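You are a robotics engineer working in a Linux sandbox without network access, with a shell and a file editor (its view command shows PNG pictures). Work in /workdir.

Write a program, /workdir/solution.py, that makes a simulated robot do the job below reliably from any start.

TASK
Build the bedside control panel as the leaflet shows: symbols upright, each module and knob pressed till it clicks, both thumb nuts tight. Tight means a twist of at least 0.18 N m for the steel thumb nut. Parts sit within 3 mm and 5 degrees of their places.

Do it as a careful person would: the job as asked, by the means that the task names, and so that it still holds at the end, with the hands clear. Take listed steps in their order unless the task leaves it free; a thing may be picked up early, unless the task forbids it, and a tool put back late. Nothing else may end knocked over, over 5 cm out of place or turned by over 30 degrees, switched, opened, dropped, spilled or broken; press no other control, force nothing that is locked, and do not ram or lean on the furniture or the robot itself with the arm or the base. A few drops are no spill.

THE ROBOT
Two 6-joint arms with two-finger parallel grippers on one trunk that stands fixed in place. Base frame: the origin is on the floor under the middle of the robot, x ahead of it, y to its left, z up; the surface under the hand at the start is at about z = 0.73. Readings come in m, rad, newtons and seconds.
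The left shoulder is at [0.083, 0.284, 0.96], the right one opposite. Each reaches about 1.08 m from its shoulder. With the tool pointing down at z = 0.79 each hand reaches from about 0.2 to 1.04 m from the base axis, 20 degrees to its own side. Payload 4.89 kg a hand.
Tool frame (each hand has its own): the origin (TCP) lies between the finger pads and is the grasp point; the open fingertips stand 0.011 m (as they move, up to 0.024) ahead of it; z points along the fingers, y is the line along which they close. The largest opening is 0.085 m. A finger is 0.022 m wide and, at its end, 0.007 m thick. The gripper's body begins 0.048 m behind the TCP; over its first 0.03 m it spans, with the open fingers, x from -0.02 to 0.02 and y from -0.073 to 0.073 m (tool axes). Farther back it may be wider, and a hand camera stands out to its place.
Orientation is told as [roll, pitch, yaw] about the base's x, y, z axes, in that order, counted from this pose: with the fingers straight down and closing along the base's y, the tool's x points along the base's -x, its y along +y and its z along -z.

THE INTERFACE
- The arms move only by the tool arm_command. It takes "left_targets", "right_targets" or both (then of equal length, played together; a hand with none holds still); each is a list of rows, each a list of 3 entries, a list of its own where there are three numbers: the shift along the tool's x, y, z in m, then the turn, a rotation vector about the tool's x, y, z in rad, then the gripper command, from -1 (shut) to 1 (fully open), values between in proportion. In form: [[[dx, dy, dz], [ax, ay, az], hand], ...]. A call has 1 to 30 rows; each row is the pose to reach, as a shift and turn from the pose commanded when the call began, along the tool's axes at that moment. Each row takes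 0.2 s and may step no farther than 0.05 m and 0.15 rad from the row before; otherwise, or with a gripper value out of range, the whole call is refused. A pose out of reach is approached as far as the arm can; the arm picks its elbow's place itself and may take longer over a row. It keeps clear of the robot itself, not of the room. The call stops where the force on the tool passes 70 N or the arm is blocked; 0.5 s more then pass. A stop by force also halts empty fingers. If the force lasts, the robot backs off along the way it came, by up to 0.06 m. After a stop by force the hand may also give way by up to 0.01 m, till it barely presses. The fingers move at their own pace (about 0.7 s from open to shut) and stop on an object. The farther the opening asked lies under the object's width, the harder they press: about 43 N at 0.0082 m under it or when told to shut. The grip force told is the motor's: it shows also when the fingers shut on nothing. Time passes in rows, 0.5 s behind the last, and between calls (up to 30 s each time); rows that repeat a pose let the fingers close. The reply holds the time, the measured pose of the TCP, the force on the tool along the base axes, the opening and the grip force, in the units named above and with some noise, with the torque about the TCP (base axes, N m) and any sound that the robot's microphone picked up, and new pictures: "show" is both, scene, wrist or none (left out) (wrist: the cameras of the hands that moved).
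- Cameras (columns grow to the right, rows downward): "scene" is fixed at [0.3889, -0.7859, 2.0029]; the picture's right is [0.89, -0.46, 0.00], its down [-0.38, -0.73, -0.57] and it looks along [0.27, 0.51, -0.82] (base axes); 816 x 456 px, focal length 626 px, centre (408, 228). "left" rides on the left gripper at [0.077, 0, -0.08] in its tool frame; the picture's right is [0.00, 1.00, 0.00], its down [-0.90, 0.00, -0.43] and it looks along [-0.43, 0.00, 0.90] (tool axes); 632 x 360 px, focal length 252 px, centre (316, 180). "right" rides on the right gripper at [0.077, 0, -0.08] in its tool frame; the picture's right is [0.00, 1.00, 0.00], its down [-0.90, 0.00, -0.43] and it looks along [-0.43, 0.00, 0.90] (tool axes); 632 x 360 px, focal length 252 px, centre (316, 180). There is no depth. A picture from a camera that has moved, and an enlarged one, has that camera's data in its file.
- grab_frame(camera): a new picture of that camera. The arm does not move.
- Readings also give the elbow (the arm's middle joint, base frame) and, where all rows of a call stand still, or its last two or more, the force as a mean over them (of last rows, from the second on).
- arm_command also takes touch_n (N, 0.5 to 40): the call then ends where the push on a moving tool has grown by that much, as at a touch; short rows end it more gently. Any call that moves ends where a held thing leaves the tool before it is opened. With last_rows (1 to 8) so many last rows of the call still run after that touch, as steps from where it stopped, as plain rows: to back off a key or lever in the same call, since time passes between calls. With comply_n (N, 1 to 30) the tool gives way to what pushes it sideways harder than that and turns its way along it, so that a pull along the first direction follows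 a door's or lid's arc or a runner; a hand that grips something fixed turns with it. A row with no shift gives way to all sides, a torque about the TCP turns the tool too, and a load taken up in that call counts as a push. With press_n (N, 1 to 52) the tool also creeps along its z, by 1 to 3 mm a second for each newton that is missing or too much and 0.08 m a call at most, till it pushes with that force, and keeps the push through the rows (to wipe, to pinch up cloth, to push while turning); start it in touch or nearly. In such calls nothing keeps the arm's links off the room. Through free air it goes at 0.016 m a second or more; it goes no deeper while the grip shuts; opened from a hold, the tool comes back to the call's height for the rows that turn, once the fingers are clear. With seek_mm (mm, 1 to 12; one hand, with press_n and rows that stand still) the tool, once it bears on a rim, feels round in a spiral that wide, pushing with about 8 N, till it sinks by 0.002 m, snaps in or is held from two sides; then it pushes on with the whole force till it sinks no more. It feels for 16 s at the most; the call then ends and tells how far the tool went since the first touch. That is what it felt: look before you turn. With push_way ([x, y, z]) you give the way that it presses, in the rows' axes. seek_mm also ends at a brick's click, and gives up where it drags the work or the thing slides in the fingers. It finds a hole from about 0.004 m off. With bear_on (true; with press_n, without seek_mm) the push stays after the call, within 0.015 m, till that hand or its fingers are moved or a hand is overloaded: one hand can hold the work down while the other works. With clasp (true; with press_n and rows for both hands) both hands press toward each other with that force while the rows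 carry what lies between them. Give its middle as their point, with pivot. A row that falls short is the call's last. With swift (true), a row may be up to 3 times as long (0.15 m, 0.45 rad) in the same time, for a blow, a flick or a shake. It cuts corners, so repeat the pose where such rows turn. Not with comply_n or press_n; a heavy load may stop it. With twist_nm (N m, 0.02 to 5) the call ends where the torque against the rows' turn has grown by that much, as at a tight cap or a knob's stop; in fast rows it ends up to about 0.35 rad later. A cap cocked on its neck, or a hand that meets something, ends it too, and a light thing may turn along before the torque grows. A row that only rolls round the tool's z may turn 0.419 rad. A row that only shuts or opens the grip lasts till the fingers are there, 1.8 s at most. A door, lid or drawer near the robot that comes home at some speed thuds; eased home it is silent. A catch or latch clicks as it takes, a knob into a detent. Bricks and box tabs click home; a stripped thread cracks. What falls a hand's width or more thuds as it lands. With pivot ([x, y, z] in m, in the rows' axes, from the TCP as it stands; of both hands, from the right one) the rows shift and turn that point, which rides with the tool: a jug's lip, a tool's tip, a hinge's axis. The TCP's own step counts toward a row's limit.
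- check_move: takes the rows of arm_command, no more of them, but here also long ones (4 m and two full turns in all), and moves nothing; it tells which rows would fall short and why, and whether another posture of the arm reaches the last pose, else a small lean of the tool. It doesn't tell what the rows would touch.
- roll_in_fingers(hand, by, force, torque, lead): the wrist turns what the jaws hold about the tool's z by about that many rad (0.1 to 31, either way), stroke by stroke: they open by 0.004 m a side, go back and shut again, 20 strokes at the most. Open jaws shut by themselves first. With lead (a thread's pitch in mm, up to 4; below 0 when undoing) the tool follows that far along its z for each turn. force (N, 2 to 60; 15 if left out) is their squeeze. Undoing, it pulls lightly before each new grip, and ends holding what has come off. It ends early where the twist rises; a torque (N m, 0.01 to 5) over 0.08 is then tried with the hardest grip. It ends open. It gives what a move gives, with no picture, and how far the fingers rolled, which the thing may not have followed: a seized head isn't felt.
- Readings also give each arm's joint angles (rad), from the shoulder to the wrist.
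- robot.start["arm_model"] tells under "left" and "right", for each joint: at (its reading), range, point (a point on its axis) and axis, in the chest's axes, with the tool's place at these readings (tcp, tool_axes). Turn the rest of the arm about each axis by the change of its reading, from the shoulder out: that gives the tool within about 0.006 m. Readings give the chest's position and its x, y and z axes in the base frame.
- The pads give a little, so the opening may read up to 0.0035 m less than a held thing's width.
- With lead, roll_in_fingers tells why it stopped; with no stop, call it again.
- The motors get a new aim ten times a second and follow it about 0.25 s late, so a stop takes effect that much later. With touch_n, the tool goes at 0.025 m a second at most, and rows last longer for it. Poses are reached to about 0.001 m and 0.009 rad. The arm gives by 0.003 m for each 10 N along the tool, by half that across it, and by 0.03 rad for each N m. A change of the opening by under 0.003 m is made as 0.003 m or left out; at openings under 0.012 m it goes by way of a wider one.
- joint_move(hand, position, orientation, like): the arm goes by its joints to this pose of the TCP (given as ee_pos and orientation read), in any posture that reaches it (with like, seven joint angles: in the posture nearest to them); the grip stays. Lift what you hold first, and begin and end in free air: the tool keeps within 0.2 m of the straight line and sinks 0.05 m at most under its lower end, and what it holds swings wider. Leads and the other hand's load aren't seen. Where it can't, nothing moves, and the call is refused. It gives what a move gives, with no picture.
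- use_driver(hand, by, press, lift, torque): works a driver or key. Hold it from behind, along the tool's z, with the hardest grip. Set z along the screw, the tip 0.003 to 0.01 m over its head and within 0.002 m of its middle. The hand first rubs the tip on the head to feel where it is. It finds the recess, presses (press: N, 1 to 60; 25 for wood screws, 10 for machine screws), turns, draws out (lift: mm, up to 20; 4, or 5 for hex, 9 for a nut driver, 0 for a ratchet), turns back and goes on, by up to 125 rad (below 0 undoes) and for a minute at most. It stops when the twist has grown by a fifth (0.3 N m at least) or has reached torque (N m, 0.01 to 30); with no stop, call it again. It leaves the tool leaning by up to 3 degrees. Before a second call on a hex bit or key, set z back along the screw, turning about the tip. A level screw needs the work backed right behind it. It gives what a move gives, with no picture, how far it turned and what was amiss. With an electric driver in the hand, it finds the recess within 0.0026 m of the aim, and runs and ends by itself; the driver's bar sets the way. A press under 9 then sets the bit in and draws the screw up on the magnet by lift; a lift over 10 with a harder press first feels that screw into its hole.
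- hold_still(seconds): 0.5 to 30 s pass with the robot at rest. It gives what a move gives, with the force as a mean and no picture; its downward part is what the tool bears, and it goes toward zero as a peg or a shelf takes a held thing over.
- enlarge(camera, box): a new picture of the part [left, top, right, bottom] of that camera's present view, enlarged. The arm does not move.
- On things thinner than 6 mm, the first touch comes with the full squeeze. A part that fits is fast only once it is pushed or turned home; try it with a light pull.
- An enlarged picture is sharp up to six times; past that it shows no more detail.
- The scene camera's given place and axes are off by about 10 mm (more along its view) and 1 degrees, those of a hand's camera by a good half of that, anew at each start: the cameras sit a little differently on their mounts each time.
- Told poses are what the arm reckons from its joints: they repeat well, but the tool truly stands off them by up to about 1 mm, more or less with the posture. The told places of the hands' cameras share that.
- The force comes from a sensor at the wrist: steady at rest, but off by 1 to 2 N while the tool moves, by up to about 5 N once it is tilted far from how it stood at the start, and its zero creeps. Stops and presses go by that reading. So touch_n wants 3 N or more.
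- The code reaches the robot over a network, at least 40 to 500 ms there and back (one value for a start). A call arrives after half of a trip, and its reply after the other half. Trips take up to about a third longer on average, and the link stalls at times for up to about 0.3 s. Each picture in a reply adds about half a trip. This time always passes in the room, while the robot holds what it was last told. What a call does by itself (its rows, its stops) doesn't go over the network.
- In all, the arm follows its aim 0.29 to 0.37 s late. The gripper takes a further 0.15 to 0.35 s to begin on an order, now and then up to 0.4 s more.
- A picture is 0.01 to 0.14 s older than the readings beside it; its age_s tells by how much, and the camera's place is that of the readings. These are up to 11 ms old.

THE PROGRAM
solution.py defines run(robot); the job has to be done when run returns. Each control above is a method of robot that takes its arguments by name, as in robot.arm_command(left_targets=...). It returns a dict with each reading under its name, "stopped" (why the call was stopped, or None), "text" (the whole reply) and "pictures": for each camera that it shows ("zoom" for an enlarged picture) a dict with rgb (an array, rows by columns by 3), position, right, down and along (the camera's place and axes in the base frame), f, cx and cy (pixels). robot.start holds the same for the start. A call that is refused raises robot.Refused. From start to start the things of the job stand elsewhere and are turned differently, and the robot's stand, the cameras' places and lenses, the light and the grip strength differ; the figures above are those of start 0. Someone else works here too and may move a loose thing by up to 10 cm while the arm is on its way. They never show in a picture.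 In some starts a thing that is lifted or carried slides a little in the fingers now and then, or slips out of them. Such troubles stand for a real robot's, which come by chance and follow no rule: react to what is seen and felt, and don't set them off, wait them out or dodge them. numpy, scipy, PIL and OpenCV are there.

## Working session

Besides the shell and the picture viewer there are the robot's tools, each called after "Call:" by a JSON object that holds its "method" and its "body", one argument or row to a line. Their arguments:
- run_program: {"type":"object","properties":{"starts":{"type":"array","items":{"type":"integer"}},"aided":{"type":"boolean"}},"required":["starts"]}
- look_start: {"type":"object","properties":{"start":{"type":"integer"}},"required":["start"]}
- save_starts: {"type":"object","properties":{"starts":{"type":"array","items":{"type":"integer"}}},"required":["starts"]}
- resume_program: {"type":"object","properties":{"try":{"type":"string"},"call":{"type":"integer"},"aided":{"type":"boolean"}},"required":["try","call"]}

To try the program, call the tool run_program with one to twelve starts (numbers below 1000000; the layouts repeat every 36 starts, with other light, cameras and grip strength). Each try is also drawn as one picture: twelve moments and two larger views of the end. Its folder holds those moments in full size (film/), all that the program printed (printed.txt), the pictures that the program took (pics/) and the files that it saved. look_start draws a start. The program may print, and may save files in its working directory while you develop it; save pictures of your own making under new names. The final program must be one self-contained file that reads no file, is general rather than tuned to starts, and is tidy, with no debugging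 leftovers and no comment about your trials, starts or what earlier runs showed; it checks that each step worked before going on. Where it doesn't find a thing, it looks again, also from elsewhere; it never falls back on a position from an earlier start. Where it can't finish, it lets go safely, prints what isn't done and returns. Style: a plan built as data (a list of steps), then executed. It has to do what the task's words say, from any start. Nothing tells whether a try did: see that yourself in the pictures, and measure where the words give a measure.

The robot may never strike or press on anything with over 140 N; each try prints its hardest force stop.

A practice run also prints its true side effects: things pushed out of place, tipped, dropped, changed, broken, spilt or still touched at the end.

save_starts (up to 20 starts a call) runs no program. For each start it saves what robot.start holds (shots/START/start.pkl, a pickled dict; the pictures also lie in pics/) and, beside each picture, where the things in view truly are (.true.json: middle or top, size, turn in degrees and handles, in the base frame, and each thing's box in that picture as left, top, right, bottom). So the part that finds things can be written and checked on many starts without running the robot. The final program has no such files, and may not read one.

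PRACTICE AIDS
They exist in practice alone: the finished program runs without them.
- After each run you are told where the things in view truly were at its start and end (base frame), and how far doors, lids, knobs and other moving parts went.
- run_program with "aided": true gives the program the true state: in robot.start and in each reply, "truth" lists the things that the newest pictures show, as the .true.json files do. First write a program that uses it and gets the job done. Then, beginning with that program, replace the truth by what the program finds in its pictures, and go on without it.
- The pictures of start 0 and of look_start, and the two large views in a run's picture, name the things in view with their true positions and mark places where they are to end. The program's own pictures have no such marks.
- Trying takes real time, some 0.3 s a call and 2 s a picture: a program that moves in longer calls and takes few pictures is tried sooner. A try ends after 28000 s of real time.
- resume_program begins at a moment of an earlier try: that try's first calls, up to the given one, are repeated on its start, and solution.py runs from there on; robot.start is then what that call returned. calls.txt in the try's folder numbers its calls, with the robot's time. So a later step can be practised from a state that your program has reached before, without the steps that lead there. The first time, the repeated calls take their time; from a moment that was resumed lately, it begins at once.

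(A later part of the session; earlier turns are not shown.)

Call:
{"method": "run_program", "body": {
  "starts": [119,120,121,122,123,125]
}}

```text
start 119: the program ran to its end; ended at 355 s after 175 calls; force stops 0; side effects: panel switch2 is still touched; picture: runs/023_start119/film.png
truly, at the start (base frame, m): bedside panel base middle [0.782, -0.018, 0.752], turned -90.0 degrees; face plate middle [0.866, -0.41, 0.743], turned 64.0 degrees; reading lamp switch middle [0.944, 0.376, 0.741], turned 18.0 degrees; ceiling light switch middle [0.568, 0.119, 0.741], turned -98.0 degrees; master switch middle [0.774, 0.466, 0.741], turned -164.0 degrees; night light switch middle [0.78, 0.216, 0.741], turned 61.0 degrees; privacy switch middle [0.636, 0.186, 0.741], turned -10.0 degrees; maid call switch middle [0.84, 0.284, 0.741], turned 115.0 degrees; ceiling light switch middle [0.94, 0.241, 0.741], turned -94.0 degrees; reading lamp switch middle [0.8, 0.37, 0.741], turned -145.0 degrees; thermostat module middle [0.872, 0.206, 0.748], turned -104.0 degrees; thermostat knob middle [0.578, 0.029, 0.738], turned 161.0 degrees; socket module middle [0.918, -0.053, 0.744], turned -5.0 degrees; charger module middle [0.931, 0.083, 0.744], turned -119.0 degrees; fan speed module middle [0.649, -0.03, 0.748], turned 133.0 degrees; fan speed knob middle [0.922, -0.15, 0.738], turned -1.0 degrees
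truly, at the end (base frame, m): bedside panel base middle [0.78, -0.017, 0.752], turned -89.0 degrees; face plate middle [0.866, -0.41, 0.743], turned 64.0 degrees; reading lamp switch middle [0.746, 0.071, 0.756], turned -89.0 degrees; ceiling light switch middle [0.567, 0.119, 0.811], turned -71.0 degrees; privacy switch middle [0.636, 0.186, 0.741], turned -10.0 degrees; ceiling light switch middle [0.94, 0.241, 0.741], turned -94.0 degrees; thermostat module middle [0.814, 0.059, 0.76], turned -90.0 degrees; thermostat knob middle [0.578, 0.029, 0.738], turned 161.0 degrees; socket module middle [0.814, 0.008, 0.756], turned -89.0 degrees; charger module middle [0.815, -0.043, 0.756], turned -89.0 degrees; fan speed module middle [0.815, -0.094, 0.76], turned -90.0 degrees; fan speed knob middle [0.922, -0.15, 0.738], turned -1.0 degrees; steel thumb nut middle [0.669, -0.208, 0.737], turned -57.0 degrees; steel thumb nut middle [0.91, -0.215, 0.737], turned -87.0 degrees
Trying again: no clear way for the left arm.
Trying again: no clear way for the left arm.
Trying again: no clear way for the left arm.
Trying again: no clear way for the left arm.
Trying again: no clear way for the left arm.
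Trying again: no clear way for the left arm.
Trying again: no clear way for the left arm.
Stopped: no clear way for the left arm.
While withdrawing: no clear way for the left arm.
While withdrawing: no clear way for the left arm.
While withdrawing: no clear way for the left arm.
Not done: ceiling light switch, master switch, night light switch, privacy switch, maid call switch, ceiling light switch, reading lamp switch, face plate, steel thumb nut, steel thumb nut, thermostat knob, fan speed knob.

start 120: the program ran to its end; ended at 814 s after 380 calls; force stops 0; side effects: none; picture: runs/023_start120/film.png
truly, at the start (base frame, m): bedside panel base middle [0.782, -0.068, 0.752], turned -90.0 degrees; face plate middle [0.865, -0.469, 0.743], turned 177.0 degrees; reading lamp switch middle [0.766, 0.131, 0.741], turned -52.0 degrees; ceiling light switch middle [0.696, 0.143, 0.741], turned -27.0 degrees; master switch middle [0.841, 0.395, 0.741], turned 88.0 degrees; night light switch middle [0.791, 0.239, 0.741], turned -49.0 degrees; privacy switch middle [0.894, 0.25, 0.741], turned 9.0 degrees; maid call switch middle [0.62, 0.144, 0.741], turned 67.0 degrees; ceiling light switch middle [0.938, 0.341, 0.741], turned 8.0 degrees; reading lamp switch middle [0.983, 0.206, 0.741], turned 1.0 degrees; thermostat module middle [1.058, 0.248, 0.748], turned -27.0 degrees; thermostat knob middle [0.943, -0.026, 0.738], turned 5.0 degrees; socket module middle [0.62, -0.039, 0.744], turned 121.0 degrees; charger module middle [0.935, 0.116, 0.744], turned 160.0 degrees; fan speed module middle [0.773, -0.25, 0.748], turned 5.0 degrees; fan speed knob middle [0.895, -0.111, 0.738], turned 84.0 degrees
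truly, at the end (base frame, m): bedside panel base middle [0.782, -0.068, 0.752], turned -90.0 degrees; face plate middle [0.865, -0.469, 0.743], turned 177.0 degrees; reading lamp switch middle [0.75, 0.022, 0.763], turned -90.0 degrees; ceiling light switch middle [0.696, 0.143, 0.741], turned -27.0 degrees; master switch middle [0.841, 0.395, 0.741], turned 88.0 degrees; night light switch middle [0.791, 0.239, 0.741], turned -49.0 degrees; privacy switch middle [0.894, 0.25, 0.741], turned 9.0 degrees; maid call switch middle [0.62, 0.144, 0.741], turned 67.0 degrees; ceiling light switch middle [0.938, 0.341, 0.741], turned 8.0 degrees; reading lamp switch middle [0.575, -0.05, 0.744], turned -90.0 degrees; thermostat module middle [0.816, 0.009, 0.76], turned -90.0 degrees; thermostat knob middle [0.943, -0.026, 0.738], turned 5.0 degrees; socket module middle [0.816, -0.042, 0.756], turned 90.0 degrees; charger module middle [0.816, -0.093, 0.756], turned -90.0 degrees; fan speed module middle [0.816, -0.144, 0.76], turned -90.0 degrees; fan speed knob middle [0.895, -0.111, 0.738], turned 84.0 degrees
Trying again: the charger module slipped out of the fingers.
Trying again: the charger module slipped out of the fingers.
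Trying again: the charger module slipped out of the fingers.
Trying again: the reading lamp switch slipped out of the fingers.
Trying again: something lies on the seat of the reading lamp switch.
Trying again: something lies on the seat of the reading lamp switch.
Trying again: the reading lamp switch slipped out of the fingers.
Trying again: the reading lamp switch slipped out of the fingers.
Trying again: the reading lamp switch slipped out of the fingers.
Trying again: something lies on the seat of the reading lamp switch.
Stopped: something lies on the seat of the reading lamp switch.
Not done: reading lamp switch, ceiling light switch, master switch, night light switch, privacy switch, maid call switch, ceiling light switch, reading lamp switch, face plate, steel thumb nut, steel thumb nut, thermostat knob, fan speed knob.

start 121: the program ran to its end; ended at 364 s after 165 calls; force stops 0; side effects: panel mains is still touched; picture: runs/023_start121/film.png
truly, at the start (base frame, m): bedside panel base middle [0.629, -0.081, 0.752], turned -49.0 degrees; face plate middle [0.522, -0.429, 0.743], turned -172.0 degrees; reading lamp switch middle [0.627, 0.127, 0.741], turned -159.0 degrees; ceiling light switch middle [0.696, 0.205, 0.741], turned 156.0 degrees; master switch middle [0.556, 0.252, 0.741], turned -169.0 degrees; night light switch middle [0.558, 0.337, 0.741], turned -11.0 degrees; privacy switch middle [0.545, 0.13, 0.741], turned 138.0 degrees; maid call switch middle [0.642, 0.323, 0.741], turned -46.0 degrees; ceiling light switch middle [0.635, 0.219, 0.741], turned -19.0 degrees; reading lamp switch middle [0.475, 0.273, 0.741], turned 28.0 degrees; thermostat module middle [0.677, 0.429, 0.748], turned -167.0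 degrees; thermostat knob middle [0.453, -0.208, 0.738], turned -76.0 degrees; socket module middle [0.842, 0.184, 0.744], turned 4.0 degrees; charger module middle [0.815, 0.283, 0.744], turned 154.0 degrees; fan speed module middle [0.732, 0.138, 0.748], turned -176.0 degrees; fan speed knob middle [0.378, -0.193, 0.738], turned -45.0 degrees
truly, at the end (base frame, m): bedside panel base middle [0.629, -0.081, 0.752], turned -49.0 degrees; face plate middle [0.522, -0.429, 0.743], turned -172.0 degrees; reading lamp switch middle [0.425, 0.076, 0.741], turned -150.0 degrees; ceiling light switch middle [0.696, 0.205, 0.741], turned 156.0 degrees; master switch middle [0.556, 0.252, 0.741], turned -169.0 degrees; night light switch middle [0.558, 0.337, 0.741], turned -11.0 degrees; privacy switch middle [0.545, 0.13, 0.741], turned 138.0 degrees; maid call switch middle [0.642, 0.323, 0.741], turned -46.0 degrees; ceiling light switch middle [0.635, 0.219, 0.741], turned -19.0 degrees; reading lamp switch middle [0.475, 0.273, 0.741], turned 28.0 degrees; thermostat module middle [0.605, -0.001, 0.761], turned -49.0 degrees; thermostat knob middle [0.453, -0.208, 0.738], turned -76.0 degrees; socket module middle [0.856, 0.165, 0.815], turned 7.0 degrees; charger module middle [0.815, 0.283, 0.744], turned 154.0 degrees; fan speed module middle [0.732, 0.138, 0.748], turned -176.0 degrees; fan speed knob middle [0.378, -0.193, 0.738], turned -45.0 degrees
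Trying again: the thermostat module slipped out of the fingers.
Trying again: something is in the way under the thermostat module.
Trying again: the thermostat module slipped out of the fingers.
Trying again: the socket module slipped out of the fingers.
Trying again: no clear way for the left arm.
Trying again: no clear way for the left arm.
Trying again: no clear way for the left arm.
Trying again: no clear way for the left arm.
Trying again: no clear way for the left arm.
Trying again: no clear way for the left arm.
Stopped: no clear way for the left arm.
While withdrawing: no clear way for the left arm.
While withdrawing: no clear way for the left arm.
While withdrawing: no clear way for the left arm.
Not done: socket module, charger module, fan speed module, reading lamp switch, ceiling light switch, master switch, night light switch, privacy switch, maid call switch, ceiling light switch, reading lamp switch, face plate, steel thumb nut, steel thumb nut, thermostat knob, fan speed knob.

start 122: the program ran to its end; ended at 561 s after 244 calls; force stops 0; side effects: panel switch7 is still touched; picture: runs/023_start122/film.png
truly, at the start (base frame, m): bedside panel base middle [0.534, -0.025, 0.752], turned 173.0 degrees; face plate middle [0.577, -0.404, 0.743], turned -115.0 degrees; reading lamp switch middle [0.704, 0.192, 0.741], turned -37.0 degrees; ceiling light switch middle [0.611, 0.14, 0.741], turned 119.0 degrees; master switch middle [0.74, 0.112, 0.741], turned -135.0 degrees; night light switch middle [0.534, 0.168, 0.741], turned 81.0 degrees; privacy switch middle [0.607, -0.201, 0.741], turned -127.0 degrees; maid call switch middle [0.425, 0.17, 0.741], turned -4.0 degrees; ceiling light switch middle [0.483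, 0.109, 0.741], turned 164.0 degrees; reading lamp switch middle [0.458, 0.392, 0.741], turned 175.0 degrees; thermostat module middle [0.351, 0.202, 0.748], turned -54.0 degrees; thermostat knob middle [0.417, -0.149, 0.738], turned 68.0 degrees; socket module middle [0.734, 0.374, 0.744], turned 53.0 degrees; charger module middle [0.629, 0.263, 0.744], turned -58.0 degrees; fan speed module middle [0.758, 0.019, 0.748], turned 114.0 degrees; fan speed knob middle [0.72, -0.135, 0.738], turned -159.0 degrees
truly, at the end (base frame, m): bedside panel base middle [0.534, -0.026, 0.752], turned 173.0 degrees; face plate middle [0.577, -0.404, 0.743], turned -115.0 degrees; reading lamp switch middle [0.626, -0.002, 0.756], turned 173.0 degrees; ceiling light switch middle [0.61, 0.141, 0.741], turned 119.0 degrees; night light switch middle [0.534, 0.168, 0.741], turned 81.0 degrees; privacy switch middle [0.607, -0.201, 0.741], turned -127.0 degrees; maid call switch middle [0.425, 0.17, 0.741], turned -4.0 degrees; ceiling light switch middle [0.484, 0.109, 0.812], turned -135.0 degrees; reading lamp switch middle [0.458, 0.392, 0.741], turned 175.0 degrees; thermostat module middle [0.606, -0.068, 0.76], turned 173.0 degrees; thermostat knob middle [0.417, -0.149, 0.738], turned 68.0 degrees; socket module middle [0.555, -0.062, 0.756], turned -7.0 degrees; charger module middle [0.504, -0.056, 0.756], turned 173.0 degrees; fan speed module middle [0.454, -0.05, 0.76], turned 173.0 degrees; steel thumb nut middle [0.533, -0.206, 0.737], turned 34.0 degrees; bedside control panel leaflet middle [0.907, -0.068, 0.863], turned -90.0 degrees
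Trying again: the charger module slipped out of the fingers.
Trying again: the reading lamp switch slipped out of the fingers.
Trying again: a move was refused (row 1 steps farther than a row can; nothing moved).
Trying again: the reading lamp switch slipped out of the fingers.
Trying again: the reading lamp switch slipped out of the fingers.
Trying again: the reading lamp switch is no longer where it was.
Trying again: no clear way for the right arm.
Trying again: no clear way for the right arm.
Trying again: no clear way for the right arm.
Trying again: no clear way for the right arm.
Trying again: no clear way for the right arm.
Trying again: no clear way for the right arm.
Trying again: no clear way for the right arm.
Stopped: no clear way for the right arm.
While withdrawing: no clear way for the right arm.
While withdrawing: no clear way for the right arm.
While withdrawing: no clear way for the right arm.
Not done: ceiling light switch, master switch, night light switch, privacy switch, maid call switch, ceiling light switch, reading lamp switch, face plate, steel thumb nut, steel thumb nut, thermostat knob, fan speed knob.

start 123: the program ran to its end; ended at 1213 s after 536 calls; force stops 0; side effects: panel switch5 on the floor; picture: runs/023_start123/film.png
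truly, at the start (base frame, m): bedside panel base middle [0.62, -0.01, 0.752], turned -2.0 degrees; face plate middle [0.621, -0.387, 0.743], turned 172.0 degrees; reading lamp switch middle [0.776, -0.172, 0.741], turned 3.0 degrees; ceiling light switch middle [0.767, 0.289, 0.741], turned 163.0 degrees; master switch middle [0.696, 0.316, 0.741], turned 178.0 degrees; night light switch middle [0.494, 0.316, 0.741], turned 55.0 degrees; privacy switch middle [0.957, 0.227, 0.741], turned 129.0 degrees; maid call switch middle [0.62, 0.219, 0.741], turned 89.0 degrees; ceiling light switch middle [0.547, 0.39, 0.741], turned 177.0 degrees; reading lamp switch middle [0.518, 0.224, 0.741], turned 38.0 degrees; thermostat module middle [0.804, 0.132, 0.748], turned -174.0 degrees; thermostat knob middle [0.844, -0.094, 0.738], turned 102.0 degrees; socket module middle [0.704, 0.138, 0.744], turned 136.0 degrees; charger module middle [0.511, 0.114, 0.744], turned -1.0 degrees; fan speed module middle [0.605, 0.142, 0.748], turned 18.0 degrees; fan speed knob middle [0.453, -0.158, 0.738], turned 73.0 degrees
truly, at the end (base frame, m): bedside panel base middle [0.62, -0.01, 0.752], turned -2.0 degrees; face plate middle [0.621, -0.387, 0.743], turned 172.0 degrees; reading lamp switch middle [0.529, -0.04, 0.756], turned -3.0 degrees; ceiling light switch middle [0.767, 0.289, 0.741], turned 163.0 degrees; master switch middle [0.58, -0.042, 0.756], turned -2.0 degrees; night light switch middle [0.606, -0.044, 0.756], turned -3.0 degrees; privacy switch middle [0.262, 0.092, 0.011], turned 55.0 degrees; maid call switch middle [0.62, 0.219, 0.741], turned 89.0 degrees; ceiling light switch middle [0.555, -0.041, 0.756], turned -2.0 degrees; reading lamp switch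 middle [0.518, 0.224, 0.741], turned 38.0 degrees; thermostat module middle [0.545, 0.027, 0.76], turned -2.0 degrees; thermostat knob middle [0.844, -0.094, 0.738], turned 102.0 degrees; socket module middle [0.596, 0.025, 0.756], turned -3.0 degrees; charger module middle [0.647, 0.023, 0.756], turned -3.0 degrees; fan speed module middle [0.698, 0.021, 0.76], turned -3.0 degrees; fan speed knob middle [0.453, -0.158, 0.738], turned 73.0 degrees
Trying again: the charger module slipped out of the fingers.
Trying again: the fan speed module slipped out of the fingers.
Trying again: the fan speed module slipped out of the fingers.
Trying again: the reading lamp switch slipped out of the fingers.
Trying again: the master switch is no longer where it was.
Trying again: the ceiling light switch slipped out of the fingers.
Trying again: the night light switch slipped out of the fingers.
Trying again: a move was refused (row 1 steps farther than a row can; nothing moved).
Trying again: the night light switch slipped out of the fingers.
Trying again: the privacy switch slipped out of the fingers.
Trying again: the privacy switch slipped out of the fingers.
Trying again: the privacy switch slipped out of the fingers.
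Trying again: the privacy switch is not to be seen.
Trying again: the privacy switch is not to be seen.
Trying again: the privacy switch is not to be seen.
Trying again: the privacy switch is not to be seen.
Stopped: the privacy switch is not to be seen.
Not done: privacy switch, maid call switch, ceiling light switch, reading lamp switch, face plate, steel thumb nut, steel thumb nut, thermostat knob, fan speed knob.

start 125: the program ran to its end; ended at 568 s after 231 calls; force stops 0; side effects: none; picture: runs/023_start125/film.png
truly, at the start (base frame, m): bedside panel base middle [0.732, -0.068, 0.752], turned -90.0 degrees; face plate middle [0.782, -0.43, 0.743], turned -132.0 degrees; reading lamp switch middle [0.783, 0.268, 0.741], turned 178.0 degrees; ceiling light switch middle [0.79, 0.183, 0.741], turned -128.0 degrees; master switch middle [0.881, 0.274, 0.741], turned -77.0 degrees; night light switch middle [0.584, 0.084, 0.741], turned -116.0 degrees; privacy switch middle [0.802, 0.124, 0.744], turned -75.0 degrees; maid call switch middle [0.741, 0.447, 0.741], turned 42.0 degrees; ceiling light switch middle [0.864, 0.199, 0.741], turned 138.0 degrees; reading lamp switch middle [0.563, 0.348, 0.741], turned -77.0 degrees; thermostat module middle [0.974, 0.251, 0.748], turned -67.0 degrees; thermostat knob middle [0.857, -0.162, 0.738], turned 59.0 degrees; socket module middle [0.849, 0.04, 0.744], turned 177.0 degrees; charger module middle [0.626, 0.243, 0.744], turned 133.0 degrees; fan speed module middle [0.89, -0.075, 0.748], turned -2.0 degrees; fan speed knob middle [0.587, 0.023, 0.738], turned -131.0 degrees
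truly, at the end (base frame, m): bedside panel base middle [0.732, -0.068, 0.752], turned -90.0 degrees; face plate middle [0.782, -0.43, 0.743], turned -132.0 degrees; reading lamp switch middle [0.783, 0.268, 0.741], turned 178.0 degrees; ceiling light switch middle [0.79, 0.183, 0.741], turned -128.0 degrees; master switch middle [0.881, 0.274, 0.741], turned -77.0 degrees; night light switch middle [0.584, 0.084, 0.741], turned -116.0 degrees; privacy switch middle [0.802, 0.124, 0.744], turned -75.0 degrees; maid call switch middle [0.741, 0.447, 0.741], turned 42.0 degrees; ceiling light switch middle [0.864, 0.199, 0.741], turned 138.0 degrees; reading lamp switch middle [0.563, 0.348, 0.741], turned -77.0 degrees; thermostat module middle [0.68, 0.02, 0.775], turned -69.0 degrees; thermostat knob middle [0.857, -0.162, 0.738], turned 59.0 degrees; socket module middle [0.849, 0.04, 0.744], turned 177.0 degrees; charger module middle [0.626, 0.243, 0.744], turned 133.0 degrees; fan speed module middle [0.89, -0.075, 0.748], turned -2.0 degrees; fan speed knob middle [0.587, 0.023, 0.738], turned -131.0 degrees
Trying again: the thermostat module slipped out of the fingers.
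Trying again: the thermostat module is not to be seen.
Trying again: the thermostat module is not to be seen.
Trying again: the thermostat module is not to be seen.
Trying again: the thermostat module is not to be seen.
Trying again: the thermostat module is not to be seen.
Trying again: the thermostat module is not to be seen.
Stopped: the thermostat module is not to be seen.
Not done: thermostat module, socket module, charger module, fan speed module, reading lamp switch, ceiling light switch, master switch, night light switch, privacy switch, maid call switch, ceiling light switch, reading lamp switch, face plate, steel thumb nut, steel thumb nut, thermostat knob, fan speed knob.
```

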